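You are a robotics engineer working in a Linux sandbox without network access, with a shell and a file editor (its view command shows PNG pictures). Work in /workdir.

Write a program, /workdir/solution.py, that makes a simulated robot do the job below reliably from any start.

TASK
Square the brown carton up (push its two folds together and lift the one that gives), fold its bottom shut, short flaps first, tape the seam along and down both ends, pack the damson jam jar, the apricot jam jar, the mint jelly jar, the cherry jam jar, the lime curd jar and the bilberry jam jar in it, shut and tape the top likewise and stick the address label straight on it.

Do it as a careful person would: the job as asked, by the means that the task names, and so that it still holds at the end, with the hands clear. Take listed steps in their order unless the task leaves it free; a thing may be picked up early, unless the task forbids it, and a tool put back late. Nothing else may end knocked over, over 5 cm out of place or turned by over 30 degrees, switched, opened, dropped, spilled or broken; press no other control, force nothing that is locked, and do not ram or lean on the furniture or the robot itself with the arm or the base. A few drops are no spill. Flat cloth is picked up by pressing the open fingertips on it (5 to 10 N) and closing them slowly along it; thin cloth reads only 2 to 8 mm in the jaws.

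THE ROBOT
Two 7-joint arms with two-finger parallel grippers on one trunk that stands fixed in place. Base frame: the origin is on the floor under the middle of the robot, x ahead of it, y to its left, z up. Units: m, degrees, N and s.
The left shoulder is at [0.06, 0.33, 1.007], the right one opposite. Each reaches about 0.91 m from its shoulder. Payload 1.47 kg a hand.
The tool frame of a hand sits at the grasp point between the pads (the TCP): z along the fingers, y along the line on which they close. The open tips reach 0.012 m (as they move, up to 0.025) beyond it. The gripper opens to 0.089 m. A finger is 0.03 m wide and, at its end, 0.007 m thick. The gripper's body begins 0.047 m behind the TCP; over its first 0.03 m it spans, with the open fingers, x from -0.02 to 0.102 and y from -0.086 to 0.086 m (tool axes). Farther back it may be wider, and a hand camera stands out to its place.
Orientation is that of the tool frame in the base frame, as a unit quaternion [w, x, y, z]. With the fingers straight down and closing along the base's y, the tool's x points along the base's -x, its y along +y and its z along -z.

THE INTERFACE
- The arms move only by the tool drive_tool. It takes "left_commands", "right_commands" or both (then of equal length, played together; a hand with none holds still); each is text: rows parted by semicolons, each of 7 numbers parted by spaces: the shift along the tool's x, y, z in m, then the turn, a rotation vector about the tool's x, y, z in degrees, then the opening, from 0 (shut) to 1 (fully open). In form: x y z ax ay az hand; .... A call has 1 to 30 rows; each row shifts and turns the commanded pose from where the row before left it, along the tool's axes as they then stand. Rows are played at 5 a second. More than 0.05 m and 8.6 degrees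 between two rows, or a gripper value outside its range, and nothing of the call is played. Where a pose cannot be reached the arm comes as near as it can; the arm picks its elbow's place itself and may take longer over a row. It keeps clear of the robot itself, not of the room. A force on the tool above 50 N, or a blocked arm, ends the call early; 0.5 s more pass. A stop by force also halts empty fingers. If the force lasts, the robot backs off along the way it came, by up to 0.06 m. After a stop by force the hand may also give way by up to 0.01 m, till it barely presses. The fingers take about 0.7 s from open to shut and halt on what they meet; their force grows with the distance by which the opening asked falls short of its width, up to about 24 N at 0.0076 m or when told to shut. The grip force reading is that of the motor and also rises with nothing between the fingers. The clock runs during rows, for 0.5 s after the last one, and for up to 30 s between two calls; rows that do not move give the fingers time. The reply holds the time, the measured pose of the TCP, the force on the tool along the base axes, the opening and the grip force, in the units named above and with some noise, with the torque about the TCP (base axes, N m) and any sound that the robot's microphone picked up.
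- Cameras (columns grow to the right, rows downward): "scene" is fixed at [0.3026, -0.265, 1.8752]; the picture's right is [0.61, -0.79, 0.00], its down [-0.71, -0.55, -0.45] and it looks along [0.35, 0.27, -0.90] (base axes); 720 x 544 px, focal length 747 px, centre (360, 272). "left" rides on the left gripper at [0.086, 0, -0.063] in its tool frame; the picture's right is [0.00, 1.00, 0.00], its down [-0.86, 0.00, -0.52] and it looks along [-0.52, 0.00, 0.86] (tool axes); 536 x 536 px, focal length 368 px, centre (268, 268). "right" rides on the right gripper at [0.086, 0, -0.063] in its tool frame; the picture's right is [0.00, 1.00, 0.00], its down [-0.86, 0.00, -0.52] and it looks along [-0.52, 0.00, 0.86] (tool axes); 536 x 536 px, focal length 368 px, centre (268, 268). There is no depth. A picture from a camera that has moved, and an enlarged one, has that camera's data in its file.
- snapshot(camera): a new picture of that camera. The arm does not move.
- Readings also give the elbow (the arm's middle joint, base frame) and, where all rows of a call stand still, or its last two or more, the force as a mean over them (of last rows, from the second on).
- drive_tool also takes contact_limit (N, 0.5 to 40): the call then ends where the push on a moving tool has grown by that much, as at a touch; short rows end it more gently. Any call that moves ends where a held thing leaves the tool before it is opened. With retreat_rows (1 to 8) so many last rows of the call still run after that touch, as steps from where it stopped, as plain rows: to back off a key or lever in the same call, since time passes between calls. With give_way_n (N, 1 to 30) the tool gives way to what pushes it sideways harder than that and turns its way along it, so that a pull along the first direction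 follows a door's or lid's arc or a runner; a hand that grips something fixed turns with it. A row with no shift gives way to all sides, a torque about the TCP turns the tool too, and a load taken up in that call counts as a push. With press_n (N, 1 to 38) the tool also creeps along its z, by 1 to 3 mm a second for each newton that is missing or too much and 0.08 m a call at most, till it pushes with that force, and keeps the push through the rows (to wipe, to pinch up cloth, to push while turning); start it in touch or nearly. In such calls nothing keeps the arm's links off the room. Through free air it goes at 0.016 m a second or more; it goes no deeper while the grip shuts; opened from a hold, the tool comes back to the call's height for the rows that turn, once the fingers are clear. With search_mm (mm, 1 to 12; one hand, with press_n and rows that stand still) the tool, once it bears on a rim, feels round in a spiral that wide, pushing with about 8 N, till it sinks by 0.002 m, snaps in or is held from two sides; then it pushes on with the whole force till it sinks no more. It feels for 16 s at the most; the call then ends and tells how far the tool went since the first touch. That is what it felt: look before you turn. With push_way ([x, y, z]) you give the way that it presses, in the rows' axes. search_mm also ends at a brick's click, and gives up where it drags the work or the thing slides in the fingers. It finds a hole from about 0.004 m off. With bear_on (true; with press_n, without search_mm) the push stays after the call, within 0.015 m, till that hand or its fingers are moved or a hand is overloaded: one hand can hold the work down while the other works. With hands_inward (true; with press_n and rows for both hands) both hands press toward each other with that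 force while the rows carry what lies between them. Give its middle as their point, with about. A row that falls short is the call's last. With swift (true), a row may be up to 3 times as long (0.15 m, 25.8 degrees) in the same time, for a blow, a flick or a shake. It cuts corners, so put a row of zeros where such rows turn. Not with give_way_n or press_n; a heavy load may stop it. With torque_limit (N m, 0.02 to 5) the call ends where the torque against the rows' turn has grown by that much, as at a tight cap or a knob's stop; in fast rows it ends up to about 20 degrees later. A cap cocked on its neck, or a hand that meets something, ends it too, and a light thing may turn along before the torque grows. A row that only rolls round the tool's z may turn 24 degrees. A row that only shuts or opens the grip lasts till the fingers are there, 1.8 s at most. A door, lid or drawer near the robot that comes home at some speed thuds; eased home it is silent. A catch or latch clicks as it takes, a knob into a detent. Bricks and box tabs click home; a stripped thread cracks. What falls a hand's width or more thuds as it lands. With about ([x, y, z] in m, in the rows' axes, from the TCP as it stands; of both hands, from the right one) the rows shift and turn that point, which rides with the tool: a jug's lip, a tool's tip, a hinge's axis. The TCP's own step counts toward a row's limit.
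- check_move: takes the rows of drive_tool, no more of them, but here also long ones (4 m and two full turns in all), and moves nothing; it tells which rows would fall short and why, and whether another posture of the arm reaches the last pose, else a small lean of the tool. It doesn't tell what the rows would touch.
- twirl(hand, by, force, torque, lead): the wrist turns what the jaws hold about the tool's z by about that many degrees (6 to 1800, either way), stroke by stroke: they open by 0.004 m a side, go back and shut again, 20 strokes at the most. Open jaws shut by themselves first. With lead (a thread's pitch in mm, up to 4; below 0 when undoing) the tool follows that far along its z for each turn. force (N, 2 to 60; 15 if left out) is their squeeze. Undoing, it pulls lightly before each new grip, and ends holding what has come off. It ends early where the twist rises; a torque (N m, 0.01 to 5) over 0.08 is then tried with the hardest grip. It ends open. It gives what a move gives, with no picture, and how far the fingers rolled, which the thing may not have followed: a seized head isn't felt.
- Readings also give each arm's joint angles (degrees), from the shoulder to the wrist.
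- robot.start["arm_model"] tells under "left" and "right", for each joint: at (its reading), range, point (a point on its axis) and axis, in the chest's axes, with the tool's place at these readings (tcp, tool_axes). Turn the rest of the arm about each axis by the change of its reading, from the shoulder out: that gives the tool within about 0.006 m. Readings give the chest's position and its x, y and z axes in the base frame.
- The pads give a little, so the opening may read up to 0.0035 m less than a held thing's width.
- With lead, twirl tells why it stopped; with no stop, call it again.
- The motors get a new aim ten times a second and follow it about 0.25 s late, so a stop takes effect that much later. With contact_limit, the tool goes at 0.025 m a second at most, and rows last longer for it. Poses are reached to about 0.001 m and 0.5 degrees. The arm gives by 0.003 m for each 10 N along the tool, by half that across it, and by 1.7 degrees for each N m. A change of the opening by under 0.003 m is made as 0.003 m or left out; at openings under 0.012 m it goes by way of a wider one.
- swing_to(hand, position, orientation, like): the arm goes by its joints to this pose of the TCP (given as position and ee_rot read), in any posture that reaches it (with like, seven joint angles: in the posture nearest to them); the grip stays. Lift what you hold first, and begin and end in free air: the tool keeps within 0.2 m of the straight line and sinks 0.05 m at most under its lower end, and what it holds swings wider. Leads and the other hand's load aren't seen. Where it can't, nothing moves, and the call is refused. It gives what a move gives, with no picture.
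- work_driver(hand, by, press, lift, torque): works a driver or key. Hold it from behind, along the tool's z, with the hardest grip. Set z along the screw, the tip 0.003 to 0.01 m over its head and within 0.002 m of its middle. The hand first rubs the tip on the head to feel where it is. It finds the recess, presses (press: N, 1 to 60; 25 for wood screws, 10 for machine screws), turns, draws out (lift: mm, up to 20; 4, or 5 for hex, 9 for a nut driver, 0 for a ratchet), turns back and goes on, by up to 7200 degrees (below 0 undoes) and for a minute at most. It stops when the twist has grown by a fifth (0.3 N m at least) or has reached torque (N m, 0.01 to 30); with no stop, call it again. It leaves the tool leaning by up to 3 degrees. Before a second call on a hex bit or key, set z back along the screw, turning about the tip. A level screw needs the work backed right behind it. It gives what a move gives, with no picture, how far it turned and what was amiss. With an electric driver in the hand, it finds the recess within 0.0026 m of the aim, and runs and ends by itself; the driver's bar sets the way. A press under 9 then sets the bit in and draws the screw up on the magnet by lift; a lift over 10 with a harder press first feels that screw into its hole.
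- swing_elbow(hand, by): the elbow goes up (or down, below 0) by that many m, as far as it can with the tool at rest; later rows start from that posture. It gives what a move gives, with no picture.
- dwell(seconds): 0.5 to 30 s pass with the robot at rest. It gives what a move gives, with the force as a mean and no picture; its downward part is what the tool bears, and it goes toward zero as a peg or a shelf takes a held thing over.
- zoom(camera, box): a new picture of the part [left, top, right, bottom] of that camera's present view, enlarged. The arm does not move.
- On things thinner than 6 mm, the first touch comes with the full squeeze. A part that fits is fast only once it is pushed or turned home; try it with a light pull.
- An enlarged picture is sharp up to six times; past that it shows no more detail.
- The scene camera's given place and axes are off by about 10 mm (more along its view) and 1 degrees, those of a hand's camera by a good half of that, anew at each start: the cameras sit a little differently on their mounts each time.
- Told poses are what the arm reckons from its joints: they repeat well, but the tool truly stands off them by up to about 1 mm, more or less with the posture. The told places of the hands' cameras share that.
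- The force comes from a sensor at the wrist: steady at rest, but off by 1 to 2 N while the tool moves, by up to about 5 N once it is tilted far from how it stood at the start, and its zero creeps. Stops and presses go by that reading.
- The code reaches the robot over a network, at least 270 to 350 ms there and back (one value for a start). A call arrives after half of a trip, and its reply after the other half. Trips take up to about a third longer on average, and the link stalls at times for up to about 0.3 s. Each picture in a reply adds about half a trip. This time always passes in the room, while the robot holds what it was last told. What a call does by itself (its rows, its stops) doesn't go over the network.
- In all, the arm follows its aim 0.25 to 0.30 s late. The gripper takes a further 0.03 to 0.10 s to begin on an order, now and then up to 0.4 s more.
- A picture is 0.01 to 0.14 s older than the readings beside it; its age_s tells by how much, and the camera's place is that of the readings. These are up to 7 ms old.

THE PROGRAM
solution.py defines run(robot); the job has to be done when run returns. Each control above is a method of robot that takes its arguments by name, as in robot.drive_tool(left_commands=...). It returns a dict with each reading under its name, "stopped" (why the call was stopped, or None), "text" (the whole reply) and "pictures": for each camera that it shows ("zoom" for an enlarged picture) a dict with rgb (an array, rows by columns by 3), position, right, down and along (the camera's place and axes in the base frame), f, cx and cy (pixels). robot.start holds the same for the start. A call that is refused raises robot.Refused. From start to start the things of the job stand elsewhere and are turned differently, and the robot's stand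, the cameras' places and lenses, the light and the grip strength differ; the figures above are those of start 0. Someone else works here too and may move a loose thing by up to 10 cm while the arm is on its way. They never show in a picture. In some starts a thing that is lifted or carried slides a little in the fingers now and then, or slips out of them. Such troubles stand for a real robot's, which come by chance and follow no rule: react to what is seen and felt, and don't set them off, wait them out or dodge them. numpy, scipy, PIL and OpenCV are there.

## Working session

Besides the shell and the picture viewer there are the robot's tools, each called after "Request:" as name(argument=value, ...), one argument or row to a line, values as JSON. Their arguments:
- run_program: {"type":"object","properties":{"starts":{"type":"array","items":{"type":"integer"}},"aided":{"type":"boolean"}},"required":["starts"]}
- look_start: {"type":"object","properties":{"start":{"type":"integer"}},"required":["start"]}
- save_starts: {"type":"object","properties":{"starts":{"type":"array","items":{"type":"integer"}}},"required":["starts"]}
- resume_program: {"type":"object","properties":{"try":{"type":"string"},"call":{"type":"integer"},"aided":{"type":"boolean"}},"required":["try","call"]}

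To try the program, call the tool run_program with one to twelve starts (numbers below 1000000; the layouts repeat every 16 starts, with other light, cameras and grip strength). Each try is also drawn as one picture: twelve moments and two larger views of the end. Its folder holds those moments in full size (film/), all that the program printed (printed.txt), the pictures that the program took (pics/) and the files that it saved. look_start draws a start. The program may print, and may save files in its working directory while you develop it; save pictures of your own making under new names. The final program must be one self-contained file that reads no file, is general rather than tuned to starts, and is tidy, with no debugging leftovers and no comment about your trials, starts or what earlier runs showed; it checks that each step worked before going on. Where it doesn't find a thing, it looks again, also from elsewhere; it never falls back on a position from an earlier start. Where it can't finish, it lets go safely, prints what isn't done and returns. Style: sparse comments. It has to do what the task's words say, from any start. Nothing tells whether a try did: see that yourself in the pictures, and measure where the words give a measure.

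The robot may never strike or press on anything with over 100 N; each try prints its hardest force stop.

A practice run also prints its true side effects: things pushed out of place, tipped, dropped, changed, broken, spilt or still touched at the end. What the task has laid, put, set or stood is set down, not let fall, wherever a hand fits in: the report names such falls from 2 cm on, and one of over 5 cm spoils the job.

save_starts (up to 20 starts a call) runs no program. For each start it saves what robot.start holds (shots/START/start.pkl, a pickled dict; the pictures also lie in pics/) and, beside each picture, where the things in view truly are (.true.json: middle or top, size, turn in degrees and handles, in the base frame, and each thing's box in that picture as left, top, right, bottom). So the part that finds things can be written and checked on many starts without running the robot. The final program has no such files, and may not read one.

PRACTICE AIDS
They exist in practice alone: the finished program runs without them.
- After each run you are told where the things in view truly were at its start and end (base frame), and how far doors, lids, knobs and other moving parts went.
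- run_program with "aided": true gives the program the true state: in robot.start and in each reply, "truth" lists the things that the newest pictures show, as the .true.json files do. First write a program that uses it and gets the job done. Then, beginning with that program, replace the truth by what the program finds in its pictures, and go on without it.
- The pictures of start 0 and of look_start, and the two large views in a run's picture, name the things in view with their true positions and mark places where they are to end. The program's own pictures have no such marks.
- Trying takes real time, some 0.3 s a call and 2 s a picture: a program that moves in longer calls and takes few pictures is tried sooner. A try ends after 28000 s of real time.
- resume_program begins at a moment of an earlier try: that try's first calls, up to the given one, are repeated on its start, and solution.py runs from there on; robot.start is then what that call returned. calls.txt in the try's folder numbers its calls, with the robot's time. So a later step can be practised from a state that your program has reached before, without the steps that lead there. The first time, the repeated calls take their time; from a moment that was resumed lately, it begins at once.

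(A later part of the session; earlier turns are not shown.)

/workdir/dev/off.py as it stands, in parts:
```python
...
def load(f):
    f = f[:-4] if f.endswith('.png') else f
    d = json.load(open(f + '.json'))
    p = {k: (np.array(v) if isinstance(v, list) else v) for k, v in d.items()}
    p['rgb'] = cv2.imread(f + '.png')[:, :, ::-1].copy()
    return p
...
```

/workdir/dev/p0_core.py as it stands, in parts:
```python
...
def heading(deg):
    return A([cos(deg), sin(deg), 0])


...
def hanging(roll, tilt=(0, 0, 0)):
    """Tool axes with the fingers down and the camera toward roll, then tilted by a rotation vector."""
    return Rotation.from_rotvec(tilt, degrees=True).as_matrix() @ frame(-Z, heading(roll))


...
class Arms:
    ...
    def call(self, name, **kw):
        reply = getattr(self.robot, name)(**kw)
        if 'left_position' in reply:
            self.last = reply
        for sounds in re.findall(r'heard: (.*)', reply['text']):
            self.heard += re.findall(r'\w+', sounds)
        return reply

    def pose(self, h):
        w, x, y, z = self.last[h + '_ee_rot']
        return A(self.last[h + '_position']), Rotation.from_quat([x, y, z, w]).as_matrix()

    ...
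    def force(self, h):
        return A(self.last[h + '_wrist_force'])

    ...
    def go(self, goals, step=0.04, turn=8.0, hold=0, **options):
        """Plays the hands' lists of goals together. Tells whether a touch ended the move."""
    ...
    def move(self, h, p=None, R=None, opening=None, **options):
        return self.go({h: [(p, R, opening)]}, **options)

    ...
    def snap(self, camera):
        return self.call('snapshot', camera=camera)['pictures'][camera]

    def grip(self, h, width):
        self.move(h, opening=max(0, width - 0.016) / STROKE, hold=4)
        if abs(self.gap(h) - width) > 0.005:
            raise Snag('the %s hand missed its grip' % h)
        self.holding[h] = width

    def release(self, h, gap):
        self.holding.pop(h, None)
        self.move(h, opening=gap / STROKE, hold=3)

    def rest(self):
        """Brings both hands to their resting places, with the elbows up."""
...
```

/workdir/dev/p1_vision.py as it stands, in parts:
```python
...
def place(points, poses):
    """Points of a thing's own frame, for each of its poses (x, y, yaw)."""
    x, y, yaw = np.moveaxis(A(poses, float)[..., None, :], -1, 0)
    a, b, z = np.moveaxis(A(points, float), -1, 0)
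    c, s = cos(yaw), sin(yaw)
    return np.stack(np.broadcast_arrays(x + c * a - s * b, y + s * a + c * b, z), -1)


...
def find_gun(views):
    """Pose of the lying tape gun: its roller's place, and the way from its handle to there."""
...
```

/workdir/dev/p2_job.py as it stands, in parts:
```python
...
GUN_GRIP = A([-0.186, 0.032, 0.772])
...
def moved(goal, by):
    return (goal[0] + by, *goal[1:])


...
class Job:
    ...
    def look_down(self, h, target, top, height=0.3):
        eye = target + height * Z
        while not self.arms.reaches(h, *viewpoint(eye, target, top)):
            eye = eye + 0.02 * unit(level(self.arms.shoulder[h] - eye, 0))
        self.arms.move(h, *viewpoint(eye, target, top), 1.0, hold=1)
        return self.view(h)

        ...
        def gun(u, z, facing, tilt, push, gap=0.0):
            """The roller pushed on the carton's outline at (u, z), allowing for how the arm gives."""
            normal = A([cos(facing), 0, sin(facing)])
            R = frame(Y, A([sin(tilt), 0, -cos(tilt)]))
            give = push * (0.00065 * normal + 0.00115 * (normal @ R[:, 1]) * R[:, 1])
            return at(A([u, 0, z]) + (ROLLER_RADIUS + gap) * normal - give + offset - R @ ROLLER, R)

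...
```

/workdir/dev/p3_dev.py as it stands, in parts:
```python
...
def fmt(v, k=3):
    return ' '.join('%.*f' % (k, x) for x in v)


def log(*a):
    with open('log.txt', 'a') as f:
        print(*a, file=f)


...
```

```bash
cd /workdir/dev; sed -n 331,640p p2_job.py
```

```text
        slots = [at(A([u, v, 0]), hanging(-90 if v > 0 else 90)) for u, v in SLOTS]
        slots = [s for s in slots if all(norm((s[0] - p)[:2]) > 0.03 for p in self.packed.values())]
        hands = {other: 'left' if p[1] > 0 else 'right' for other, p in self.jars.items()}
        h, _ = self.pick_jar(name, [0], 1.0)
        hands[name] = h
        costs = [[norm(arms.stretch(hand, *s[:2])) ** 8 for s in slots] for hand in hands.values()]
        goal = slots[linear_sum_assignment(costs)[1][list(hands).index(name)]][:2]
        above = arms.within_reach(h, *moved(goal, 0.19 * Z))
        arms.go({h: [arms.within_reach(h, level(arms.aim[h][0], 1.0), arms.aim[h][1]), above]})
        if self.set_down(h, goal, 0.085) > 0.02:
            raise Snag('the %s jar does not go down into the carton' % name)
        arms.release(h, 0.058)
        self.packed[name] = level(goal[0], LID)
        del self.jars[name]
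        arms.go({h: [moved(goal, 0.085 * Z), above, (A([0.48, 0.3 * SIDE[h], 1.02]),)]})

    # The carton

    def find_flat_again(self):
        views = [self.look_down('left', level(self.flat, TABLE), X, 0.45)]
        self.flat, fit = flat_outline().fit(views, self.flat, 0.02, 6)
        if fit < 0.18:
            raise Snag('the flat carton is not where it was')

    def square(self):
        arms = self.arms
        self.arms.rest()
        self.find_flat_again()
        shift, advance, _, _ = self.plan_squaring()
        if shift.any():
            self.slide_flat(shift)
            shift, advance, _, _ = self.plan_squaring()
        ready, steps, _, end = squaring(self.flat, advance, self.work[0])
        arms.both([{h: arms.within_reach(h, *moved(goal, 0.2 * Z)) for h, goal in ready.items()},
                   {h: moved(goal, 0.06 * Z) for h, goal in ready.items()}])
        if arms.both([ready], contact_limit=8):
            raise Snag('something is in the way at the folds')
        arms.both(steps[:1], step=0.005)
        arms.both(steps[1:])
        # Bent well past square, the walls spring back to square.
        arc = lambda angle: 0.17 * A([0, -cos(angle), sin(angle)])
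        bent = lambda angle, lift=0.0: moved(steps[-1]['right'], arc(angle) - arc(104) + lift * Z)
        left = steps[-1]['left']
        arms.go({'left': [moved(left, A([0, 0.02, 0.015])), moved(left, A([0, 0.04, 0.06])), moved(left, A([0, 0.16, 0.2]))],
                 'right': [bent(108), bent(110), bent(112)]}, step=0.02)
        arms.go({'right': [bent(120), bent(128)]}, step=0.012)
        arms.go({'right': [bent(135), bent(142), bent(150)]}, step=0.004, contact_limit=10)
        arms.go({'right': [bent(angle, 0.0003 * (140 - angle)) for angle in range(130, 70, -10)] +
                          [moved(bent(80), A([0, -0.03, 0.08]))]}, step=0.012)
        self.carton, self.height = end - [0, 0.123, 0], LYING

    def slide_flat(self, shift):
        arms = self.arms
        press = lambda gap, by=0: moved(touch(level(self.flat, TABLE + 0.011), Z, hanging(0), 0.8, gap), by)
        self.travel('left', press(0.02), 0.92)
        arms.move('left', *press(-0.01), step=0.004, contact_limit=5)
        arms.move('left', *arms.shifted('left', shift), step=0.008)
        arms.move('left', *arms.shifted('left', 0.15 * Z))
        self.flat = self.flat + shift
        self.find_flat_again()

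    def stand_up(self):
        """Takes the lying tube between the fingertips and stands it on its top flaps."""
        arms = self.arms
        self.find_carton('tube')
        start, end = self.carton, A([self.work[0] - 0.025, 0.03, 0])
        lying = lambda squeeze, lift=0.0, tilt=28: pair(seat(start, LYING + lift), clasp(0.122, 0, tilt, squeeze, 1))
        standing = lambda squeeze, lift=0.0: pair(seat(end, ON_FLAPS + lift, rot(Y, 90)), clasp(0.122, 0, 0, squeeze, 1))
        arms.both([lying(-0.03, 0.16), lying(-0.03, 0.02), lying(-0.02)])
        arms.both([lying(0.005)], step=0.008, hold=2)
        arms.both([lying(0.005, 0.12, 15)], step=0.02)
        arms.both([pair(seat(start + k * (end - start), LYING + 0.12, rot(Y, 90 * k)), clasp(0.122, 0, 15 * (1 - k), 0.005, 1))
                   for k in np.linspace(0, 1, 16)[1:]])
        arms.both([standing(0.005, 0.012)], step=0.02)
        arms.both([standing(0.005, 0.001)], step=0.004, hold=1)
        arms.both([standing(-0.02)], step=0.008)
        arms.both([standing(-0.04, 0.05), standing(-0.06, 0.2)])
        self.carton, self.height = end - [0, 0, 90], ON_FLAPS

    def spread_flaps(self):
        """Takes the long flaps, turns the carton by them if it stands crosswise, and bends them outward."""
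        arms = self.arms
        self.find_carton('open')
        start = self.carton
        crosswise = abs(start[2] - WORK_YAW) > 20
        end = self.work if crosswise else start
        leans = (30, -8 if crosswise else 10)
        at = seat(start, self.height)
        above = pair(at, flap_pinches(0, 0.6, leans, 0.06))
        arms.both([{h: moved(goal, A([0, 0.12 * SIDE[h], 0.02])) for h, goal in above.items()}, above])
        arms.both([pair(at, flap_pinches(0, 0.6, leans))], step=0.02)
        if crosswise:
            arms.both([pair(at, flap_pinches(0, 0, leans))], hold=4)
            arms.both([pair(seat(start + k * (end - start), self.height + 0.012), flap_pinches(0, 0, leans)) for k in np.linspace(0, 1, 16)])
            at = seat(end, self.height)
            arms.both([pair(at, flap_pinches(0, 0, leans))], step=0.006, hold=1)
        arms.both([pair(at, flap_pinches(angle, 0.15, leans)) for angle in np.r_[0, 0, 0:76:6.25, 75:34:-8]])
        arms.both([pair(at, flap_pinches(35, 0.5, leans, beyond)) for beyond in (0, 0, 0.06)], step=0.02)
        self.carton = end

    def fold(self):
        """Folds the short flaps in and the long ones over them."""
        arms = self.arms
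        self.find_carton('spread')
        at = seat(self.carton, self.height)
        near = lambda goal, *by: at(*moved(goal, A(by)))
        ready = short_flap_pushes(0, 0.02)
        arms.both([{'left': near(ready['left'], -0.03, 0.1, 0.07), 'right': near(ready['right'], -0.02, -0.12, 0.12)},
                   {'left': near(ready['left'], 0, 0, 0.05), 'right': near(ready['right'], -0.02, 0, 0.04)}, pair(at, ready)])
        arms.both([pair(at, short_flap_pushes(angle)) for angle in np.linspace(0, 97, 14)], hold=1)
        held = short_flap_pushes(97)
        long = lambda h, *angles: [at(*long_flap_push(h, angle)) for angle in angles]
        first, second = long_flap_push('right', -38, 0.02), long_flap_push('left', -38, 0.02)
        arms.go({'right': [near(held['right'], -0.06, 0, 0.04), near((held['right'][0], first[1]), -0.08, -0.22, 0.06),
                           near(first, 0, -0.04, 0.01), at(*first)] + long('right', *range(-35, 81, 10), 80)})
        arms.go({'left': [at(*backed(held['left'], 0.12)), near(second, 0, 0.05, 0.13), near(second, 0, 0.04, 0.01), at(*second)],
                 'right': long('right', 80, 90, 93, 93)})
        arms.go({'left': long('left', *range(-35, 86, 10), 92)}, hold=1)
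        arms.go({h: long(h, 80, 70, 60, 50, 40, 30) + [near(long_flap_push(h, 30), 0, 0.08 * s, 0.08)] for h, s in SIDE.items()})

    def turn_over(self):
        arms = self.arms
        self.find_carton('shut')
        start, end = self.carton, self.work
        lifted = 0.94

        def grasp(k, z, squeeze):
            """The hands after share k of the half turn, with the gripped point at height z."""
            pose, turn = start + k * (end - start), rot(Y, -180 * k)
            return pair(seat(pose, z, turn), clasp(WIDE, 0, 40 * (1 - 2 * k), squeeze, -1))
        low, high = ON_FLAPS - 0.02, UPRIGHT + 0.02
        arms.both([grasp(0, 1.05, -0.08), grasp(0, low + 0.03, -0.025), grasp(0, low, -0.02)])
        arms.both([grasp(0, low, 0.005)], step=0.008, hold=2)
        arms.both([grasp(0, lifted, 0.005)], step=0.02)
        arms.both([grasp(k, lifted, 0.005) for k in np.linspace(0, 1, 30)[1:]])
        arms.both([grasp(1, high + 0.015, 0.005)], step=0.02)
        arms.both([grasp(1, high, 0.005)], step=0.004, hold=1)
        arms.both([grasp(1, high, -0.02)], step=0.008)
        arms.both([grasp(1, high + 0.04, -0.03), grasp(1, 1.0, -0.07)])
        self.carton, self.height = end, UPRIGHT

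    # Taping

    def take_gun(self):
        arms = self.arms
        for _ in range(3):
            view = self.look_down('right', place([[-0.16, 0.032, 0.78]], self.gun)[0], heading(self.gun[2]))
            seen = find_gun([view])
            if seen is None:
                raise Snag('the tape gun is not where it was')
            shift, self.gun = norm((seen - self.gun)[:2]), seen
            if shift < 0.02:
                break
        goal = place([GUN_GRIP], self.gun)[0], hanging(self.gun[2]), 0.6
        arms.go({'right': [moved(goal, 0.12 * Z), moved(goal, 0.045 * Z)]})
        if arms.move('right', *goal, contact_limit=6):
            raise Snag('something is in the way of the tape gun')
        arms.grip('right', 0.022)
        arms.move('right', *arms.within_reach('right', *moved(goal, 0.28 * Z)[:2]), step=0.025)

    def return_gun(self):
        goal = place([GUN_GRIP], self.gun)[0], hanging(self.gun[2])
        self.arms.move('right', *self.arms.within_reach('right', *moved(goal, 0.28 * Z)))
        self.set_down('right', goal, 0.035)
        self.arms.release('right', 0.055)
        self.arms.move('right', *moved(goal, 0.15 * Z))

    def tape(self):
        """The left hand holds the flaps down while the right one rolls the tape up the far end, along and down."""
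        arms = self.arms
        arms.rest()
        self.take_gun()
        self.find_carton('folded', ['left'])
        at = seat(self.carton, self.height)
        axes = rot(Z, self.carton[2])
        front, side = rot(Y, -35) @ hanging(0), rot(X, -35) @ hanging(-90)
        hold = lambda u, R, opening, gap: at(*touch(A([u, 0, HIGH]), Z, R, opening, gap))
        arms.move('left', *hold(-0.06, front, 1, 0.11))
        arms.go({'left': [hold(-0.06, front, o, gap) for o, gap in ((1, 0.06), (0.9, 0.03), (0.6, 0.01), (0.4, -0.006))]}, step=0.008)
        offset = np.zeros(3)

        def gun(u, z, facing, tilt, push, gap=0.0):
            """The roller pushed on the carton's outline at (u, z), allowing for how the arm gives."""
            normal = A([cos(facing), 0, sin(facing)])
            R = frame(Y, A([sin(tilt), 0, -cos(tilt)]))
            give = push * (0.00065 * normal + 0.00115 * (normal @ R[:, 1]) * R[:, 1])
            return at(A([u, 0, z]) + (ROLLER_RADIUS + gap) * normal - give + offset - R @ ROLLER, R)

        def roll(*steps, push=6.0):
            """Rolls through the steps, then corrects the way by the push that is felt. Tells that push."""
            arms.go({'right': [gun(*step, push) for step in steps]}, step=0.008, turn=4, hold=2)
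            _, _, facing, tilt = steps[-1]
            normal = A([cos(facing), 0, sin(facing)])
            felt = (arms.force('right') - idle) @ axes @ normal
            offset[:] += normal * np.clip(felt - push, -5, 5) * (0.00065 + 0.00115 * cos(facing - tilt) ** 2) * 0.8
            return felt
        clear = gun(LONG, 0, 0, 3, 0, 0.022)
        over = gun(LONG, 0.1, 0, 12, 0, 0.02)
        arms.go({'right': [arms.within_reach('right', *moved(over, A([-0.05, -0.2, 0.02]))[:2]), arms.within_reach('right', *over[:2]), clear]}, hold=3)
        idle = arms.force('right')
        arms.heard.clear()
        roll((LONG, 0, 0, 3), push=1.5)
        for _ in range(5):
            if roll((LONG, 0, 0, 3)) > 4.8:
                break
        roll((LONG, 0.022, 0, 3))
        if 'rip' not in arms.heard:
            raise Snag('the tape does not stick')
        roll(*[(LONG, HIGH, facing, 3) for facing in (0, 30, 60, 90)], (0.105, HIGH, 90, 3))
        roll((0.06, HIGH, 90, 10))
        arms.go({'left': [hold(-0.07, front, 0.4, 0.04), moved(hold(-0.07, front, 0.5, 0.06), 0.15 * axes[:, 1]),
                          moved(hold(0.02, side, 0.5, 0.06), 0.15 * axes[:, 1])]})
        roll((-0.02, HIGH, 90, 35))
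        roll((-0.095, HIGH, 90, 57))
        arms.go({'left': [hold(0.02, side, 0.5, gap) for gap in (0.04, 0.01, 0.002, -0.007)]}, hold=1)
        for facing in (90, 120, 150, 180):
            roll((-LONG, HIGH, facing, 62 + facing / 30), push=5)
        roll((-LONG, 0.03, 180, 68), push=5)
        roll((-LONG, 0, 180, 68), push=5)
        arms.heard.clear()
        for tilt, gap in ((45, 0), (28, 0.003), (20, 0.004)):
            arms.move('right', *gun(-LONG, 0, 180, tilt, 0, gap), turn=5, hold=1)
            if 'snap' in arms.heard:
                break
        else:
            raise Snag('the tape is not cut')
        away = gun(-LONG, 0.13, 180, 25, 0, 0.04)
        arms.go({'right': [gun(-LONG, 0, 180, 25, 0, 0.03), away, moved(away, A([0.1, -0.25, 0]))],
                 'left': [hold(0.02, side, 0.5, 0.02), moved(hold(0.02, side, 0.5, 0.12), 0.1 * Y)]})
        self.return_gun()

    # The label

    def stick_label(self):
        """Takes the label by its overhanging third, lays it on the carton far end first, and presses it on."""
        arms = self.arms
        arms.rest()
        self.find_carton('shut')
        arms.move('right', A([0.45, -0.25, 1.05]), hanging(0))
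        view = self.look_down('left', level(self.label, FEEDER_TOP), X, 0.26)
        self.label, whiteness = find_label([view])
        if whiteness < 0.9:
            raise Snag('the label is not where it was')
        tab = rot(Y, 32)

        def pinch(hinge, swing, opening=None):
            """The hand on the label's near third, whose crease lies at hinge."""
            R = tab @ rot(Z, swing) @ frame(X, Y)
            return hinge - 0.021 * tab[:, 0] - tip(0) * R[:, 2], R, opening
        feeder, crease = seat(self.label, FEEDER_TOP), -0.019 * X
        peeling = [crease + [-0.02, 0, 0.02], crease + [-0.07, 0, 0.05], crease + [-0.07, 0, 0.17]]
        for swing in (0, 20, -20, 40, -40, 55):
            way = [feeder(*pinch(hinge, swing)) for hinge in [crease - 0.05 * X] + peeling]
            if min(norm(arms.stretch('left', *goal[:2])) for goal in way) > 0.25:
                break
        self.swing = swing
        self.travel('left', feeder(*pinch(crease + [-0.05, 0, 0.01], swing, 0.6)), 0.93)
        arms.move('left', *feeder(*pinch(crease, swing)), step=0.01)
        arms.move('left', opening=0, hold=4)
        arms.go({'left': way[1:]}, step=0.012)
        top = seat(self.carton, self.height + HIGH)
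        far = A([0.04, 0.04, 0])
        laying = lambda angle, lift=0.0: top(*pinch(far + 0.076 * A([-cos(angle), 0, sin(angle)]) + lift * Z, swing))
        self.travel('left', laying(63, 0.025), 1.0, hold=2)
        arms.go({'left': [laying(63, -0.002)] + [laying(angle) for angle in range(58, 0, -7)]}, step=0.008, hold=1)
        thumb = rot(X, 20) @ hanging(0)
        spot = lambda along, gap: top(*touch(far - along * X, Z, thumb, 0, gap))
        self.travel('right', moved(spot(0.02, 0.04), -0.1 * Y), 0.95)
        arms.go({'right': [spot(0.02, 0.03), spot(0.02, 0.008), spot(0.02, -0.003)]}, hold=1)
        arms.move('left', opening=0.14, hold=3)
        end = arms.aim['left']
        back = -top(np.zeros(3), tab)[1][:, 0]
        arms.move('left', *moved(end, 0.03 * back), step=0.005)
        arms.go({'left': [moved(end, 0.06 * back), moved(end, 0.06 * back + [0, 0.2, 0.1])]})
        for along in (0.057, 0.095):
            arms.go({'right': [arms.shifted('right', 0.03 * Z), spot(along, 0.03), spot(along, 0.015), spot(along, 0.005), spot(along, -0.003)]}, hold=2)
        arms.move('right', *spot(0.095, 0.08))

    def let_go(self):
        arms = self.arms
        for h in SIDE:
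            if h not in arms.holding:
                arms.move(h, opening=min(1, arms.gap(h) / STROKE + 0.3))
        arms.go({h: [backed(arms.aim[h], 0.03), moved(backed(arms.aim[h], 0.03), 0.08 * Z)] for h in SIDE})
        arms.rest()

    def attempt(self, step):
        for left in (2, 1, 0):
            try:
                return step()
            except Snag as snag:
                log('SNAG', traceback.format_exc())
                print('snag:', snag, self.arms.n)
                if not left or self.arms.holding or 'jar' not in str(snag) and 'grip' not in str(snag):
                    raise
                self.let_go()
                self.name_jars(self.look_round())
                self.arms.rest()

    def steps(self):
        bottom = [('fold the bottom shut', step) for step in (self.stand_up, self.spread_flaps, self.fold)]
        jars = [('pack the %s jar' % name, lambda name=name: self.pack(name)) for name in JARS]
        return [('square the carton up', step) for step in (self.survey, self.make_room, self.square)] + bottom + [
            ('tape the bottom', self.tape), ('turn the carton over', self.turn_over), ('turn the carton over', self.spread_flaps),
            ('turn the carton over', lambda: self.find_carton('spread')), *jars,
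            ('shut the top', self.fold), ('tape the top', self.tape), ('stick the label on', self.stick_label),
            ('clear the hands', self.arms.rest)]
```

```bash
cd /workdir/dev; cat p3_dev.py; cat b.sh; cat lg.sh; cat off.py; cat sheet.py; ls ../runs | tail -12; nproc; free -g
```

```text
import glob, os, pickle, sys, time, traceback, json
RESUME = None
FIRST, LAST = 0, 99
#CONFIG
LOG = []


def fmt(v, k=3):
    return ' '.join('%.*f' % (k, x) for x in v)


def log(*a):
    with open('log.txt', 'a') as f:
        print(*a, file=f)


def truth_line(T):
    s = []
    for n, t in T.items():
        if 'now' in t:
            w = n.split()[2:]
            s.append('%s%s=%.0f' % (w[0][0].upper(), w[1][0], t['now']))
    s.sort()
    if 'brown carton inside' in T: s.append('in %s yaw %s' % (T['brown carton inside']['top'], T['brown carton inside']['yaw']))
    if 'brown carton' in T: s.append('tilt %s' % T['brown carton'].get('tilt'))
    return ' '.join(s)


_call = Arms.call
def call(self, name, **kw):
    self.n = getattr(self, 'n', 0) + 1
    who = [f.name + ':' + str(f.lineno) for f in traceback.extract_stack()[:-1] if f.name not in ('go', 'move', 'both', 'snap', 'view', 'run', '<listcomp>', '<lambda>')][-2:]
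    try:
        r = _call(self, name, **kw)
    except Exception as e:
        log('[%d]' % self.n, name, who, 'REFUSED', str(e)[:200]); raise
    L = self.last
    s = '[%d t=%.0f] %s %s' % (self.n, L['clock'], name[:5], '<'.join(who[::-1]))
    if name == 'snapshot':
        T = {t['name']: t for t in r.get('truth', [])}
        self.truth = T
        s += ' ' + kw['camera'] + ' ' + truth_line(T)
        if T: json.dump(T, open('truth_%03d.json' % self.n, 'w'))
    else:
        for h in SIDE:
            if h + '_commands' in kw or kw.get('hand') == h or norm(self.force(h)) > 7:
                s += ' | %s %s F(%s) o=%.1f J(%s)' % (h[0].upper(), fmt(L[h + '_position']), fmt(self.force(h), 1), 1000 * self.gap(h), fmt(L[h + '_joint angles'], 0))
        known = ('clock', 'left_', 'right_', 'chest', 'left joints', 'right joints')
        s += ' ' + ' '.join(l[:170] for l in r['text'].split('\n') if l and not l.startswith(known) and 'as much as was asked' not in l)
    log(s)
    return r
Arms.call = call


def true_carton(job, state, hands):
    T = job.arms.truth
    t = T['brown carton inside']
    if state == 'tube':
        yaw = wrap(t['yaw'] + 90)
        return np.r_[place([[0.045, 0, 0]], [*t['top'][:2], yaw])[0, :2], yaw]
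    return np.r_[t['top'][:2], job.carton[2] + wrap(t['yaw'] - job.carton[2], 180)]


if not hasattr(Job, 'find_carton'):
    def find_carton(self, state, hands=SIDE):
        self.look_at_carton(hands)
        seen = true_carton(self, state, hands)
        log('CARTON', state, self.arms.n, len(hands), 'height', self.height, 'expected', fmt(self.carton), 'true', fmt(seen))
        self.carton = seen
    Job.find_carton = find_carton


def run(robot):
    job = Job(robot)
    first = 0
    if robot.start['clock'] > 0:
        for f in glob.glob('/workdir/runs/*/state_*.pkl'):
            if '/%03d_' % RESUME in f:
                d = pickle.load(open(f, 'rb'))
                if norm(A(d['at']) - np.r_[robot.start['left_position'], robot.start['right_position']]) < 0.001 and abs(d['clock'] - robot.start['clock']) < 3:
                    job.__dict__.update(d['job']); job.arms.aim, job.arms.n, first = d['aim'], d['n'], d['k']
        assert first, 'no state'
    for k, (name, step) in list(enumerate(job.steps()))[first:LAST + 1]:
        L = job.arms.last
        pickle.dump(dict(job={a: b for a, b in job.__dict__.items() if a != 'arms'}, aim=job.arms.aim, n=getattr(job.arms, 'n', 0), k=k,
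                         at=np.r_[L['left_position'], L['right_position']], clock=L['clock']), open('state_%02d.pkl' % k, 'wb'))
        log('=== STEP', k, name, getattr(step, '__name__', ''), 'after call', getattr(job.arms, 'n', 0))
        try:
            job.attempt(step) if hasattr(job, 'attempt') else step()
        except Exception as e:
            log(traceback.format_exc())
            print('FAILED step', k, name, repr(e)[:200], 'call', job.arms.n)
            job.arms.snap('scene')
            return
    job.arms.snap('scene')
    print('done', job.arms.last['clock'])
#!/bin/bash
# b.sh "config line" : dev build
cd /workdir/dev; sed "s/^#CONFIG/$1/" p3_dev.py | cat p0_core.py p1_vision.py p2_job.py - > /workdir/solution.py; python3 -m py_compile /workdir/solution.py
#!/bin/bash
# lg.sh run start from to : compact log
awk -v a=$3 -v b=$4 '/^\[/{n=substr($1,2)+0} n>=a && n<=b' /workdir/runs/$(printf %03d $1)_start$2/log.txt | grep -v '^  ' | sed -E 's/<<module>:[0-9]+//; s/ drive / /; s/; the commanded pose.*//' | { if [ -z "$5" ]; then sed -E 's/ J\([^)]*\)//g'; else cat; fi; } | cut -c1-260
import json, glob, pickle, sys, time, os
for _f in ('p0_core.py', 'p1_vision.py'):
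    if os.path.exists('/workdir/dev/' + _f): exec(open('/workdir/dev/' + _f).read())
np.set_printoptions(precision=4, suppress=True, linewidth=160)
def load(f):
    f = f[:-4] if f.endswith('.png') else f
    d = json.load(open(f + '.json'))
    p = {k: (np.array(v) if isinstance(v, list) else v) for k, v in d.items()}
    p['rgb'] = cv2.imread(f + '.png')[:, :, ::-1].copy()
    return p
def things(s):
    T = {}
    for f in glob.glob('/workdir/shots/%d/pics/*.true.json' % (s % 16)):
        for t in json.load(open(f))['things']: T[t['name']] = t
    return T
def montage(ims, cols, out='/workdir/tmp/a.png'):
    h, w = max(i.shape[0] for i in ims), max(i.shape[1] for i in ims)
    rows = (len(ims) + cols - 1) // cols
    M = np.zeros((rows * h, cols * w, 3), np.uint8)
    for k, i in enumerate(ims):
        i = np.clip(i, 0, 255).astype(np.uint8)
        if i.ndim == 2: i = np.dstack([i] * 3)
        M[k // cols * h:k // cols * h + i.shape[0], k % cols * w:k % cols * w + i.shape[1]] = i
    cv2.imwrite(out, M[:, :, ::-1])
import sys, glob
from PIL import Image, ImageDraw
# usage: sheet.py out cols width files...
out, cols, w = sys.argv[1], int(sys.argv[2]), int(sys.argv[3])
fs = sys.argv[4:]
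ims = [Image.open(f).convert('RGB') for f in fs]
ims = [i.resize((w, int(i.size[1] * w / i.size[0])), Image.LANCZOS) for i in ims]
h = max(i.size[1] for i in ims)
rows = (len(ims) + cols - 1) // cols
W = Image.new('RGB', (cols * w, rows * h))
for k, i in enumerate(ims):
    d = ImageDraw.Draw(i); d.rectangle([0, 0, 130, 12], fill='black'); d.text((2, 0), fs[k].split('/')[-1][:-4], fill='white')
    W.paste(i, ((k % cols) * w, (k // cols) * h))
W.save(out)
034_start0
034_start1
034_start2
034_start3
035_start0
035_start1
036_start0
036_start6
036_start7
037_start0
037_start6
037_start7
2
               total        used        free      shared  buff/cache   available
Mem:               3           0           3           0           0           3
Swap:              0           0           0
```

```bash
cd /workdir; grep -n "STEP\|CARTON" runs/037_start7/log.txt; grep -n "STEP\|CARTON" runs/037_start6/log.txt;  grep -n "STEP\|CARTON" runs/037_start0/log.txt; ls runs/037_start6 runs/037_start6/pics | head -120
```

```text
1:=== STEP 0 square the carton up survey after call 0
13:=== STEP 1 square the carton up make_room after call 11
57:=== STEP 2 square the carton up square after call 54
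70:=== STEP 3 fold the bottom shut stand_up after call 66
74:CARTON tube 69 2 height 0.828 expected 0.555 -0.068 0.000 true 0.561 -0.038 0.000
83:=== STEP 4 fold the bottom shut spread_flaps after call 77
87:CARTON open 80 2 height 0.876 expected 0.530 0.030 -90.000 true 0.531 0.029 -90.000
95:=== STEP 5 fold the bottom shut fold after call 87
99:CARTON spread 90 2 height 0.876 expected 0.555 0.010 -12.000 true 0.549 0.011 -11.000
107:=== STEP 6 tape the bottom tape after call 97
118:CARTON folded 107 1 height 0.876 expected 0.549 0.011 -11.000 true 0.556 0.018 -7.000
1:=== STEP 0 square the carton up survey after call 0
13:=== STEP 1 square the carton up make_room after call 11
57:=== STEP 2 square the carton up square after call 54
70:=== STEP 3 fold the bottom shut stand_up after call 66
74:CARTON tube 69 2 height 0.828 expected 0.555 -0.123 0.000 true 0.565 -0.098 1.000
83:=== STEP 4 fold the bottom shut spread_flaps after call 77
87:CARTON open 80 2 height 0.876 expected 0.530 0.030 -90.000 true 0.532 0.030 -90.000
95:=== STEP 5 fold the bottom shut fold after call 87
99:CARTON spread 90 2 height 0.876 expected 0.555 0.010 -12.000 true 0.552 0.010 -12.000
107:=== STEP 6 tape the bottom tape after call 97
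118:CARTON folded 107 1 height 0.876 expected 0.552 0.010 -12.000 true 0.554 0.016 -7.000
145:=== STEP 7 turn the carton over turn_over after call 133
149:CARTON shut 136 2 height 0.876 expected 0.554 0.016 -7.000 true 0.562 0.016 -7.000
158:=== STEP 8 turn the carton over spread_flaps after call 144
162:CARTON open 147 2 height 0.7925 expected 0.555 0.010 -12.000 true 0.558 0.010 -12.000
167:=== STEP 9 turn the carton over <lambda> after call 151
171:CARTON spread 154 2 height 0.7925 expected 0.558 0.010 -12.000 true 0.558 0.011 -12.000
172:=== STEP 10 pack the damson jam jar <lambda> after call 154
1:=== STEP 0 square the carton up survey after call 0
12:=== STEP 1 square the carton up make_room after call 10
66:=== STEP 2 square the carton up square after call 63
80:=== STEP 3 fold the bottom shut stand_up after call 76
84:CARTON tube 79 2 height 0.828 expected 0.597 -0.064 0.000 true 0.603 -0.041 0.000
93:=== STEP 4 fold the bottom shut spread_flaps after call 87
97:CARTON open 90 2 height 0.876 expected 0.572 0.030 -90.000 true 0.574 0.030 -89.000
105:=== STEP 5 fold the bottom shut fold after call 97
109:CARTON spread 100 2 height 0.876 expected 0.597 0.010 -12.000 true 0.592 0.011 -11.000
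runs/037_start6:
calls.txt
film
film.png
log.txt
pics
printed.txt
solution.py
state_00.pkl
state_01.pkl
state_02.pkl
state_03.pkl
state_04.pkl
state_05.pkl
state_06.pkl
state_07.pkl
state_08.pkl
state_09.pkl
state_10.pkl
truth_004.json
truth_005.json
truth_007.json
truth_008.json
truth_010.json
truth_011.json
truth_016.json
truth_026.json
truth_036.json
truth_046.json
truth_057.json
truth_068.json
truth_069.json
truth_079.json
truth_080.json
truth_089.json
truth_090.json
truth_101.json
truth_107.json
truth_135.json
truth_136.json
truth_146.json
truth_147.json
truth_153.json
truth_154.json
truth_156.json
truth_164.json

runs/037_start6/pics:
000_left.json
000_left.png
000_right.json
000_right.png
000_scene.json
000_scene.png
006_left.json
006_left.png
007_right.json
007_right.png
009_left.json
009_left.png
010_right.json
010_right.png
013_left.json
013_left.png
014_right.json
014_right.png
021_right.json
021_right.png
034_right.json
034_right.png
047_right.json
047_right.png
060_left.json
060_left.png
074_left.json
074_left.png
090_left.json
090_left.png
091_right.json
091_right.png
103_left.json
103_left.png
104_right.json
104_right.png
115_left.json
115_left.png
116_right.json
116_right.png
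130_right.json
130_right.png
137_left.json
137_left.png
169_left.json
169_left.png
170_right.json
170_right.png
182_left.json
182_left.png
183_right.json
183_right.png
189_left.json
189_left.png
190_right.json
190_right.png
193_left.json
193_left.png
201_scene.json
201_scene.png
```

```bash
cd /workdir; dev/lg.sh 37 7 98 125; echo; dev/lg.sh 37 6 98 134; cat runs/037_start7/printed.txt; cat runs/037_start6/printed.txt
```

```text
[98 t=248] rest:249<tape:1113 | L 0.419 0.329 1.120 F(-0.6 0.1 0.2) o=88.8 | R 0.418 -0.330 1.119 F(0.3 0.1 -0.1) o=88.8 
[99 t=250] swing rest:254<tape:1113 | L 0.420 0.330 1.120 F(-0.5 0.1 0.3) o=88.8 
[100 t=254] look_down:769<take_gun:1089 | R 0.567 -0.400 0.982 F(0.2 0.4 -0.9) o=88.8 
[101 t=254] snaps look_down:770<take_gun:1089 right Bb=45 Bw=88 Fb=51 Ft=1 Lb=89 Lw=92 in [0.556, 0.018, 0.921] yaw -7.0 tilt 90
[102 t=256] take_gun:1097<tape:1114 | R 0.584 -0.403 0.817 F(0.1 0.0 -0.2) o=53.6 
[103 t=259] take_gun:1098<tape:1114 | R 0.583 -0.402 0.772 F(0.0 0.0 0.2) o=53.6 
[104 t=261] grip:237<take_gun:1100 | R 0.583 -0.402 0.772 F(-1.1 0.8 1.7) o=22.1 
[105 t=264] take_gun:1101<tape:1114 | R 0.583 -0.403 1.052 F(0.2 0.2 -4.2) o=22.1 
[106 t=268] look_at_carton:775<find_carton:1317 | L 0.444 0.219 1.075 F(-1.1 -0.8 1.6) o=88.8 
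[107 t=268] snaps look_at_carton:777<find_carton:1317 left Bb=45 Bw=88 Fb=51 Lb=89 Lw=92 Rb=89 in [0.556, 0.018, 0.921] yaw -7.0 tilt 90
CARTON folded 107 1 height 0.876 expected 0.549 0.011 -11.000 true 0.556 0.018 -7.000
[108 t=272] tape:1120<attempt:1232 | L 0.491 0.025 1.056 F(-0.6 -0.1 1.0) o=88.8 
[109 t=276] tape:1121<attempt:1232 | L 0.486 0.025 0.957 F(0.2 -0.2 13.2) o=36.4 
[110 t=282] tape:1141<attempt:1232 | L 0.486 0.024 0.957 F(-2.4 0.9 14.4) o=36.4 | R 0.732 -0.007 1.063 F(0.7 -3.1 -6.2) o=22.1 
[111 t=284] roll:1133<tape:1144 | L 0.486 0.024 0.957 F(-1.9 0.9 14.3) o=36.4 | R 0.708 -0.004 1.063 F(0.9 -3.1 -5.8) o=22.1 
[112 t=286] roll:1133<tape:1146 | L 0.486 0.024 0.957 F(-1.9 1.0 14.3) o=36.4 | R 0.698 -0.003 1.063 F(0.7 -3.1 -5.8) o=22.1 
[113 t=287] roll:1133<tape:1146 | L 0.486 0.024 0.957 F(-1.9 1.0 14.4) o=36.4 | R 0.690 -0.002 1.063 F(0.7 -3.2 -6.0) o=22.1 
[114 t=289] roll:1133<tape:1146 | L 0.486 0.024 0.957 F(-1.9 0.9 14.3) o=36.4 | R 0.683 -0.001 1.063 F(0.9 -2.8 -6.2) o=22.1 
[115 t=290] roll:1133<tape:1146 | L 0.485 0.024 0.957 F(-1.9 0.1 14.2) o=36.4 | R 0.676 0.001 1.063 F(1.3 -1.8 -5.9) o=22.1 
[116 t=292] roll:1133<tape:1146 | L 0.485 0.023 0.957 F(-1.6 -0.7 13.8) o=36.4 | R 0.669 0.002 1.063 F(2.1 -1.2 -5.9) o=22.1 
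[117 t=293] roll:1133<tape:1148 | L 0.485 0.024 0.957 F(-1.6 0.0 14.0) o=36.4 | R 0.662 0.001 1.085 F(0.7 -3.3 -6.3) o=22.1 
SNAG Traceback (most recent call last):
<run_path>.Snag: the tape does not stick

Traceback (most recent call last):
<run_path>.Snag: the tape does not stick

[118 t=293] snaps <module>:74<_run_code:88 scene Bb=90 Bw=88 Fb=90 Lb=90 Lw=92 Rb=90 in [0.556, 0.015, 0.921] yaw -7.0 tilt 90

[98 t=244] rest:249<tape:1113 | L 0.421 0.329 1.118 F(0.1 0.5 0.1) o=88.7 | R 0.420 -0.333 1.119 F(0.2 0.3 0.0) o=88.7 
[99 t=247] swing rest:254<tape:1113 | L 0.420 0.330 1.120 F(0.1 0.3 -0.1) o=88.7 
[100 t=249] look_down:769<take_gun:1089 | R 0.569 -0.451 0.980 F(-0.1 1.1 1.0) o=88.7 
[101 t=249] snaps look_down:770<take_gun:1089 right Bb=46 Bw=88 Fb=51 Lb=89 Lw=92 in [0.554, 0.016, 0.921] yaw -7.0 tilt 90
[102 t=252] take_gun:1097<tape:1114 | R 0.585 -0.451 0.816 F(0.5 0.0 0.1) o=53.5 
[103 t=254] take_gun:1098<tape:1114 | R 0.586 -0.451 0.770 F(0.1 0.4 0.1) o=53.5 
[104 t=257] grip:237<take_gun:1100 | R 0.585 -0.450 0.771 F(0.9 -0.4 0.3) o=22.0 
[105 t=260] take_gun:1101<tape:1114 | R 0.585 -0.452 1.050 F(0.3 -0.1 -4.3) o=22.0 
[106 t=264] look_at_carton:775<find_carton:1317 | L 0.447 0.217 1.075 F(0.5 -0.2 0.4) o=88.7 
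[107 t=264] snaps look_at_carton:777<find_carton:1317 left Bb=46 Bw=88 Fb=51 Lb=89 Lw=92 Rb=89 in [0.554, 0.016, 0.921] yaw -7.0 tilt 90
CARTON folded 107 1 height 0.876 expected 0.552 0.010 -12.000 true 0.554 0.016 -7.000
[108 t=267] tape:1120<attempt:1232 | L 0.489 0.023 1.057 F(0.5 -0.2 -0.4) o=88.7 
[109 t=272] tape:1121<attempt:1232 | L 0.483 0.022 0.957 F(2.0 0.8 10.1) o=35.2 
[110 t=278] tape:1141<attempt:1232 | L 0.483 0.022 0.957 F(0.9 1.4 11.3) o=35.2 | R 0.732 -0.011 1.064 F(1.8 1.3 -5.4) o=22.0 
[111 t=280] roll:1133<tape:1144 | L 0.483 0.022 0.957 F(0.7 1.5 11.2) o=35.2 | R 0.708 -0.008 1.064 F(3.6 0.9 -5.0) o=22.0 heard: rip
[112 t=282] roll:1133<tape:1146 | L 0.483 0.022 0.957 F(0.2 1.4 11.5) o=35.2 | R 0.701 -0.009 1.064 F(7.0 1.0 -5.0) o=22.0 
[113 t=284] roll:1133<tape:1148 | L 0.483 0.022 0.956 F(-0.5 1.2 11.8) o=35.2 | R 0.700 -0.009 1.086 F(6.7 0.8 -5.5) o=22.5 heard: rip
[114 t=287] roll:1133<tape:1151 | L 0.483 0.022 0.957 F(0.5 1.0 11.4) o=35.2 | R 0.676 -0.004 1.128 F(2.9 1.2 1.6) o=22.0 heard: rip, rip
[115 t=290] roll:1133<tape:1152 | L 0.483 0.022 0.956 F(0.4 1.2 11.4) o=35.2 | R 0.608 0.005 1.129 F(2.3 1.3 1.9) o=22.0 heard: rip, rip
[116 t=294] tape:1153<attempt:1232 | L 0.593 0.173 1.016 F(0.4 0.1 0.4) o=44.0 
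[117 t=300] roll:1133<tape:1155 | R 0.449 0.024 1.109 F(2.2 0.9 2.0) o=22.0 heard: rip, rip, rip
[118 t=305] roll:1133<tape:1156 | R 0.317 0.040 1.064 F(1.7 1.3 1.7) o=22.0 heard: rip, rip
[119 t=307] tape:1157<attempt:1232 | L 0.574 0.022 0.956 F(-1.0 0.2 9.4) o=44.5 
[120 t=310] roll:1133<tape:1159 | L 0.574 0.022 0.956 F(-0.9 0.5 9.3) o=44.5 | R 0.272 0.045 1.044 F(-0.8 1.7 -1.4) o=22.0 heard: rip
[121 t=311] roll:1133<tape:1159 | L 0.574 0.022 0.956 F(-1.2 0.4 9.5) o=44.5 | R 0.267 0.046 1.041 F(1.8 1.4 -5.4) o=22.0 
[122 t=313] roll:1133<tape:1159 | L 0.574 0.022 0.956 F(-0.9 0.5 9.2) o=44.5 | R 0.265 0.047 1.035 F(-1.2 1.5 -2.6) o=22.0 
[123 t=314] roll:1133<tape:1159 | L 0.574 0.023 0.956 F(-0.8 0.7 9.3) o=44.5 | R 0.263 0.048 1.031 F(-3.3 1.0 0.1) o=22.0 
[124 t=316] roll:1133<tape:1160 | L 0.576 0.024 0.956 F(3.2 -0.3 6.9) o=44.7 | R 0.259 0.050 1.015 F(-11.1 2.7 9.2) o=23.2 
[125 t=318] roll:1133<tape:1161 | L 0.576 0.024 0.956 F(2.6 0.2 7.7) o=44.7 | R 0.261 0.047 0.975 F(1.7 1.5 -5.2) o=22.5 
[126 t=320] tape:1164<attempt:1232 | L 0.576 0.024 0.956 F(2.5 0.1 7.9) o=44.7 | R 0.311 0.041 1.028 F(1.8 1.4 -5.5) o=22.0 
[127 t=322] tape:1164<attempt:1232 | L 0.576 0.024 0.956 F(2.1 0.3 7.9) o=44.7 | R 0.358 0.035 1.053 F(1.5 1.6 -5.6) o=22.0 heard: snap
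[128 t=325] tape:1170<attempt:1232 | L 0.574 0.123 1.076 F(0.2 -0.1 0.1) o=44.0 | R 0.430 -0.212 1.185 F(1.6 1.7 -5.5) o=22.0 
[129 t=329] return_gun:1105<tape:1172 | R 0.584 -0.452 1.051 F(0.3 0.2 -3.7) o=22.0 
[130 t=332] set_down:897<return_gun:1106 | R 0.584 -0.451 0.805 F(-0.2 0.0 -4.0) o=22.0 
[131 t=334] set_down:898<return_gun:1106 | R 0.585 -0.451 0.772 F(0.5 0.4 -3.3) o=22.0 
[132 t=336] release:244<return_gun:1107 | R 0.585 -0.451 0.772 F(0.6 0.2 0.3) o=54.8 
[133 t=338] return_gun:1108<tape:1172 | R 0.586 -0.449 0.922 F(0.4 0.7 -0.2) o=54.8 
=== STEP 7 turn the carton over turn_over after call 133
[134 t=342] look_at_carton:775<find_carton:1317 | L 0.450 0.225 1.075 F(0.7 -0.4 0.2) o=88.5 | R 0.453 -0.192 1.076 F(1.3 1.8 -0.4) o=88.7 
snag: the tape does not stick 117
FAILED step 6 tape the bottom Snag('the tape does not stick') call 117
snag: the damson jam jar does not go down into the carton 163
FAILED step 10 pack the damson jam jar Snag('the damson jam jar does not go down into the carton') call 163
```

```bash
cd /workdir; grep -n "STEP\|CARTON" runs/036_start7/log.txt | tail -5; dev/lg.sh 36 7 96 135 | cut -c1-170; python3 - <<'E'
import json
for r in ('037_start7/truth_118.json','037_start7/truth_107.json','037_start7/truth_101.json'):
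    T=json.load(open('/workdir/runs/'+r))
    for n,t in T.items():
        if 'gun' in n or 'tape' in n: print(r,t)
E
grep -n "" runs/037_start7/calls.txt | sed -n 100,125p | cut -c1-200
```

```text
74:CARTON tube 69 2 height 0.828 expected 0.555 -0.068 0.000 true 0.560 -0.041 0.000
83:=== STEP 4 fold the bottom shut spread_flaps after call 77
87:CARTON open 80 2 height 0.876 expected 0.530 0.030 -90.000 true 0.532 0.031 -89.000
95:=== STEP 5 fold the bottom shut fold after call 87
99:CARTON spread 90 2 height 0.876 expected 0.555 0.010 -12.000 true 0.551 0.011 -11.000
[96 t=240] fold:1060 | L 0.539 0.049 0.949 F(-0.6 2.1 7.5) o=0.0 | R 0.525 -0.020 0.949 F(-1.6 -5.7 7.3) o=0.0 
[97 t=242] fold:1061 | L 0.560 0.165 1.081 F(-1.0 -1.0 0.5) o=0.0 | R 0.502 -0.138 1.080 F(0.6 -2.2 -0.8) o=0.0 
[98 t=242] snaps <module>:74<_run_code:88 scene Bb=45 Bt=0 Bw=88 Fb=51 Lb=89 Lw=92 Rb=89 Rw=92 in [0.556, 0.018, 0.921] yaw -7.0 tilt 90
037_start7/truth_118.json {'name': 'red tape gun', 'centre': [0.686, 0.03, 1.038], 'size': [0.307, 0.125, 0.058], 'yaw': 80.0, 'tilt': 130, 'foot_top_z': [0.898, 1.177], 'handles': [[0.658, -0.027, 1.108]]}
037_start7/truth_107.json {'name': 'red tape gun', 'centre': [0.631, -0.385, 1.02], 'size': [0.307, 0.125, 0.058], 'yaw': -1.0, 'tilt': 40, 'foot_top_z': [0.898, 1.142], 'handles': [[0.559, -0.402, 1.081]]}
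037_start7/truth_101.json {'name': 'red tape gun', 'centre': [0.629, -0.385, 0.769], 'size': [0.307, 0.125, 0.058], 'yaw': 0.0, 'tilt': 0, 'foot_top_z': [0.74, 0.798], 'handles': [[0.535, -0.402, 0.769]]}
100:100 253.5 s drive_tool
101:101 253.8 s snapshot
102:102 256.1 s drive_tool
103:103 258.7 s drive_tool
104:104 261.0 s drive_tool
105:105 264.4 s drive_tool
106:106 268.2 s drive_tool
107:107 268.6 s snapshot
108:108 271.5 s drive_tool
109:109 275.5 s drive_tool
110:110 281.9 s drive_tool
111:111 284.0 s drive_tool
112:112 285.6 s drive_tool
113:113 287.1 s drive_tool
114:114 288.6 s drive_tool
115:115 290.0 s drive_tool
116:116 291.5 s drive_tool
117:117 293.3 s drive_tool
118:118 293.6 s snapshot
```

```bash
cd /workdir/dev; python3 - <<'E'
s=open('p3_dev.py').read()
s=s.replace("""F(%s) o=%.1f J(%s)' % (h[0].upper(), fmt(L[h + '_position']), fmt(self.force(h), 1), 1000""","""F(%s) T(%s) o=%.1f J(%s)' % (h[0].upper(), fmt(L[h + '_position']), fmt(self.force(h), 1), fmt(L[h + '_torque'], 2), 1000""")
s=s.replace("""def run(robot):
    job = Job(robot)""","""#EXTRA

def run(robot):
    job = Job(robot)""")
s=s.replace("""    if 'brown carton' in T:""","""    if 'red tape gun' in T and T['red tape gun']['centre'][2] > 0.775: s.append('gun %s tilt %s' % (T['red tape gun']['centre'], T['red tape gun']['tilt']))
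    if 'brown carton' in T:""")
open('p3_dev.py','w').write(s)
E
cat > b.sh <<'E'
#!/bin/bash
# b.sh "config line" [extra.py] : dev build
cd /workdir/dev; sed "s/^#CONFIG/$1/" p3_dev.py | sed "/^#EXTRA/r ${2:-/dev/null}" | cat p0_core.py p1_vision.py p2_job.py - > /workdir/solution.py; python3 -m py_compile /workdir/solution.py
E
cat > lg.sh <<'E'
#!/bin/bash
# lg.sh run start from to [J|T]: compact log
awk -v a=$3 -v b=$4 '/^\[/{n=substr($1,2)+0} n>=a && n<=b' /workdir/runs/$(printf %03d $1)_start$2/log.txt | grep -v '^  ' | sed -E 's/<<module>:[0-9]+//; s/<attempt:[0-9]+//; s/ drive / /; s/; the commanded pose.*//' | { if [[ "$5" != *J* ]]; then sed -E 's/ J\([^)]*\)//g'; else cat; fi; } | { if [[ "$5" != *T* ]]; then sed -E 's/ T\([^)]*\)//g'; else cat; fi; } | cut -c1-260
E
cat > x1.py <<'E'
def tape(self):
    arms = self.arms
    arms.rest()
    view = self.look_down('right', place([[-0.16, 0.032, 0.78]], self.gun)[0], heading(self.gun[2]))
    self.gun = find_gun([view])
    goal = place([GUN_GRIP], self.gun)[0], hanging(self.gun[2]), 0.6
    arms.go({'right': [moved(goal, 0.12 * Z), moved(goal, 0.045 * Z)]})
    arms.move('right', *goal, contact_limit=6)
    arms.grip('right', 0.022)
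    arms.snap('right')
    for z in (0.01, 0.03, 0.08, 0.15, 0.28, 0.28, 0.28, 0.28):
        arms.move('right', *moved(goal, z * Z)[:2], step=0.025, hold=2)
        log(arms.last['right_grip_force'])
        arms.snap('right')
    arms.call('dwell', seconds=10)
    arms.snap('right')
    arms.move('right', *moved(goal, 0.15 * Z)[:2], step=0.025, hold=2)
    arms.move('right', *goal[:2], step=0.01, hold=2)
    arms.snap('right')
    arms.release('right', 0.055)
    arms.move('right', *moved(goal, 0.15 * Z))
Job.tape = tape
E
./b.sh "LAST=6; RESUME=37" x1.py
```

```text
(no output)
```

Request:
resume_program(
  try="037_start7",
  call=97,
  aided=true,
)

```text
start 7: the program ran to its end; ended at 300 s after 32 calls; force stops 0; side effects: none; picture: runs/038_start7/film.png
truly, at the start (base frame, m): damson jam jar middle [0.458, 0.333, 0.772], turned 129.0 degrees; brown carton inside top [0.56, 0.085, 0.828], turned -90.0 degrees; apricot jam jar middle [0.779, 0.159, 0.772], turned -10.0 degrees; mint jelly jar middle [0.763, 0.256, 0.772], turned -133.0 degrees; cherry jam jar middle [0.784, -0.215, 0.772], turned -85.0 degrees; lime curd jar middle [0.489, -0.253, 0.772], turned 7.0 degrees; bilberry jam jar middle [0.695, -0.262, 0.772], turned -99.0 degrees; address label middle [0.63, 0.385, 0.816], turned -90.0 degrees; brown carton left bottom flap middle [0.515, 0.12, 0.749], turned to 0.0 degrees (shut 90.0, open 0.0); brown carton back bottom flap middle [0.511, -0.085, 0.752], turned to 0.0 degrees (shut 90.0, open 0.0); brown carton front bottom flap middle [0.511, 0.085, 0.742], turned to 0.0 degrees (shut 90.0, open 0.0); brown carton left wall middle [0.605, 0.12, 0.749], turned to 2.0 degrees (shut 90.0, open 0.0);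 brown carton back wall middle [0.605, -0.085, 0.752], turned to 178.0 degrees (shut 90.0, open 0.0); label feeder middle [0.656, 0.385, 0.777], turned -90.0 degrees; brown carton left top flap middle [0.695, 0.12, 0.749], turned to 0.0 degrees (shut 90.0, open 0.0)
truly, at the end (base frame, m): damson jam jar middle [0.458, 0.333, 0.772], turned 129.0 degrees; brown carton inside top [0.556, 0.018, 0.921], turned -7.0 degrees; apricot jam jar middle [0.694, 0.518, 0.772], turned 59.0 degrees; mint jelly jar middle [0.718, 0.244, 0.772], turned -155.0 degrees; cherry jam jar middle [0.564, -0.506, 0.772], turned -113.0 degrees; lime curd jar middle [0.489, -0.253, 0.772], turned 7.0 degrees; bilberry jam jar middle [0.683, -0.53, 0.772], turned 177.0 degrees; address label middle [0.63, 0.385, 0.816], turned -90.0 degrees; red tape gun middle [0.63, -0.385, 0.769], turned 0.0 degrees; brown carton back bottom flap middle [0.558, 0.074, 0.958], turned to 45.2 degrees (shut 90.0, open 0.0); brown carton back wall middle [0.562, 0.105, 0.876], turned to 88.3 degrees (shut 90.0, open 0.0); brown carton left bottom flap middle [0.476, 0.029, 0.924], turned to 88.6 degrees (shut 90.0, open 0.0); brown carton front top flap middle [0.546, -0.068, 0.783], turned to 1.1 degrees (shut 90.0, open 0.0); brown carton front bottom flap middle [0.55, -0.035, 0.954], turned to 51.3 degrees (shut 90.0, open 0.0); brown carton left wall middle [0.433, 0.033, 0.876], turned to 91.7 degrees (shut 90.0, open 0.0); brown carton right bottom flap middle [0.632, 0.007, 0.924], turned to 88.7 degrees (shut 90.0, open 0.0)
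truly, parts that move: brown carton left bottom flap turns from 90 (shut) to 0 (open) degrees: 0 at the start, 0 to 95.5 on the way, 88.6 at the end; brown carton back bottom flap turns from 90 (shut) to 0 (open) degrees: 0 at the start, -32.6 to 90 on the way, 45.2 at the end; brown carton front bottom flap turns from 90 (shut) to 0 (open) degrees: 0 at the start, -33.1 to 90 on the way, 51.3 at the end; brown carton left wall turns from 90 (shut) to 0 (open) degrees: 2 at the start, 2 to 134.5 on the way, 91.7 at the end; brown carton back wall turns from 90 (shut) to 0 (open) degrees: 178 at the start, 45.5 to 178 on the way, 88.3 at the end; brown carton left top flap turns from 90 (shut) to 0 (open) degrees: 0 at the start, -0.1 to 0 on the way, -0.1 at the end; brown carton back top flap turns from 90 (shut) to 0 (open) degrees: 0 at the start, 0 to 4 on the way, 0.4 at the end; brown carton front top flap turns from 90 (shut) to 0 (open) degrees: 0 at the start, -0.3 to 1.5 on the way, 1.1 at the end
done 299.2
```

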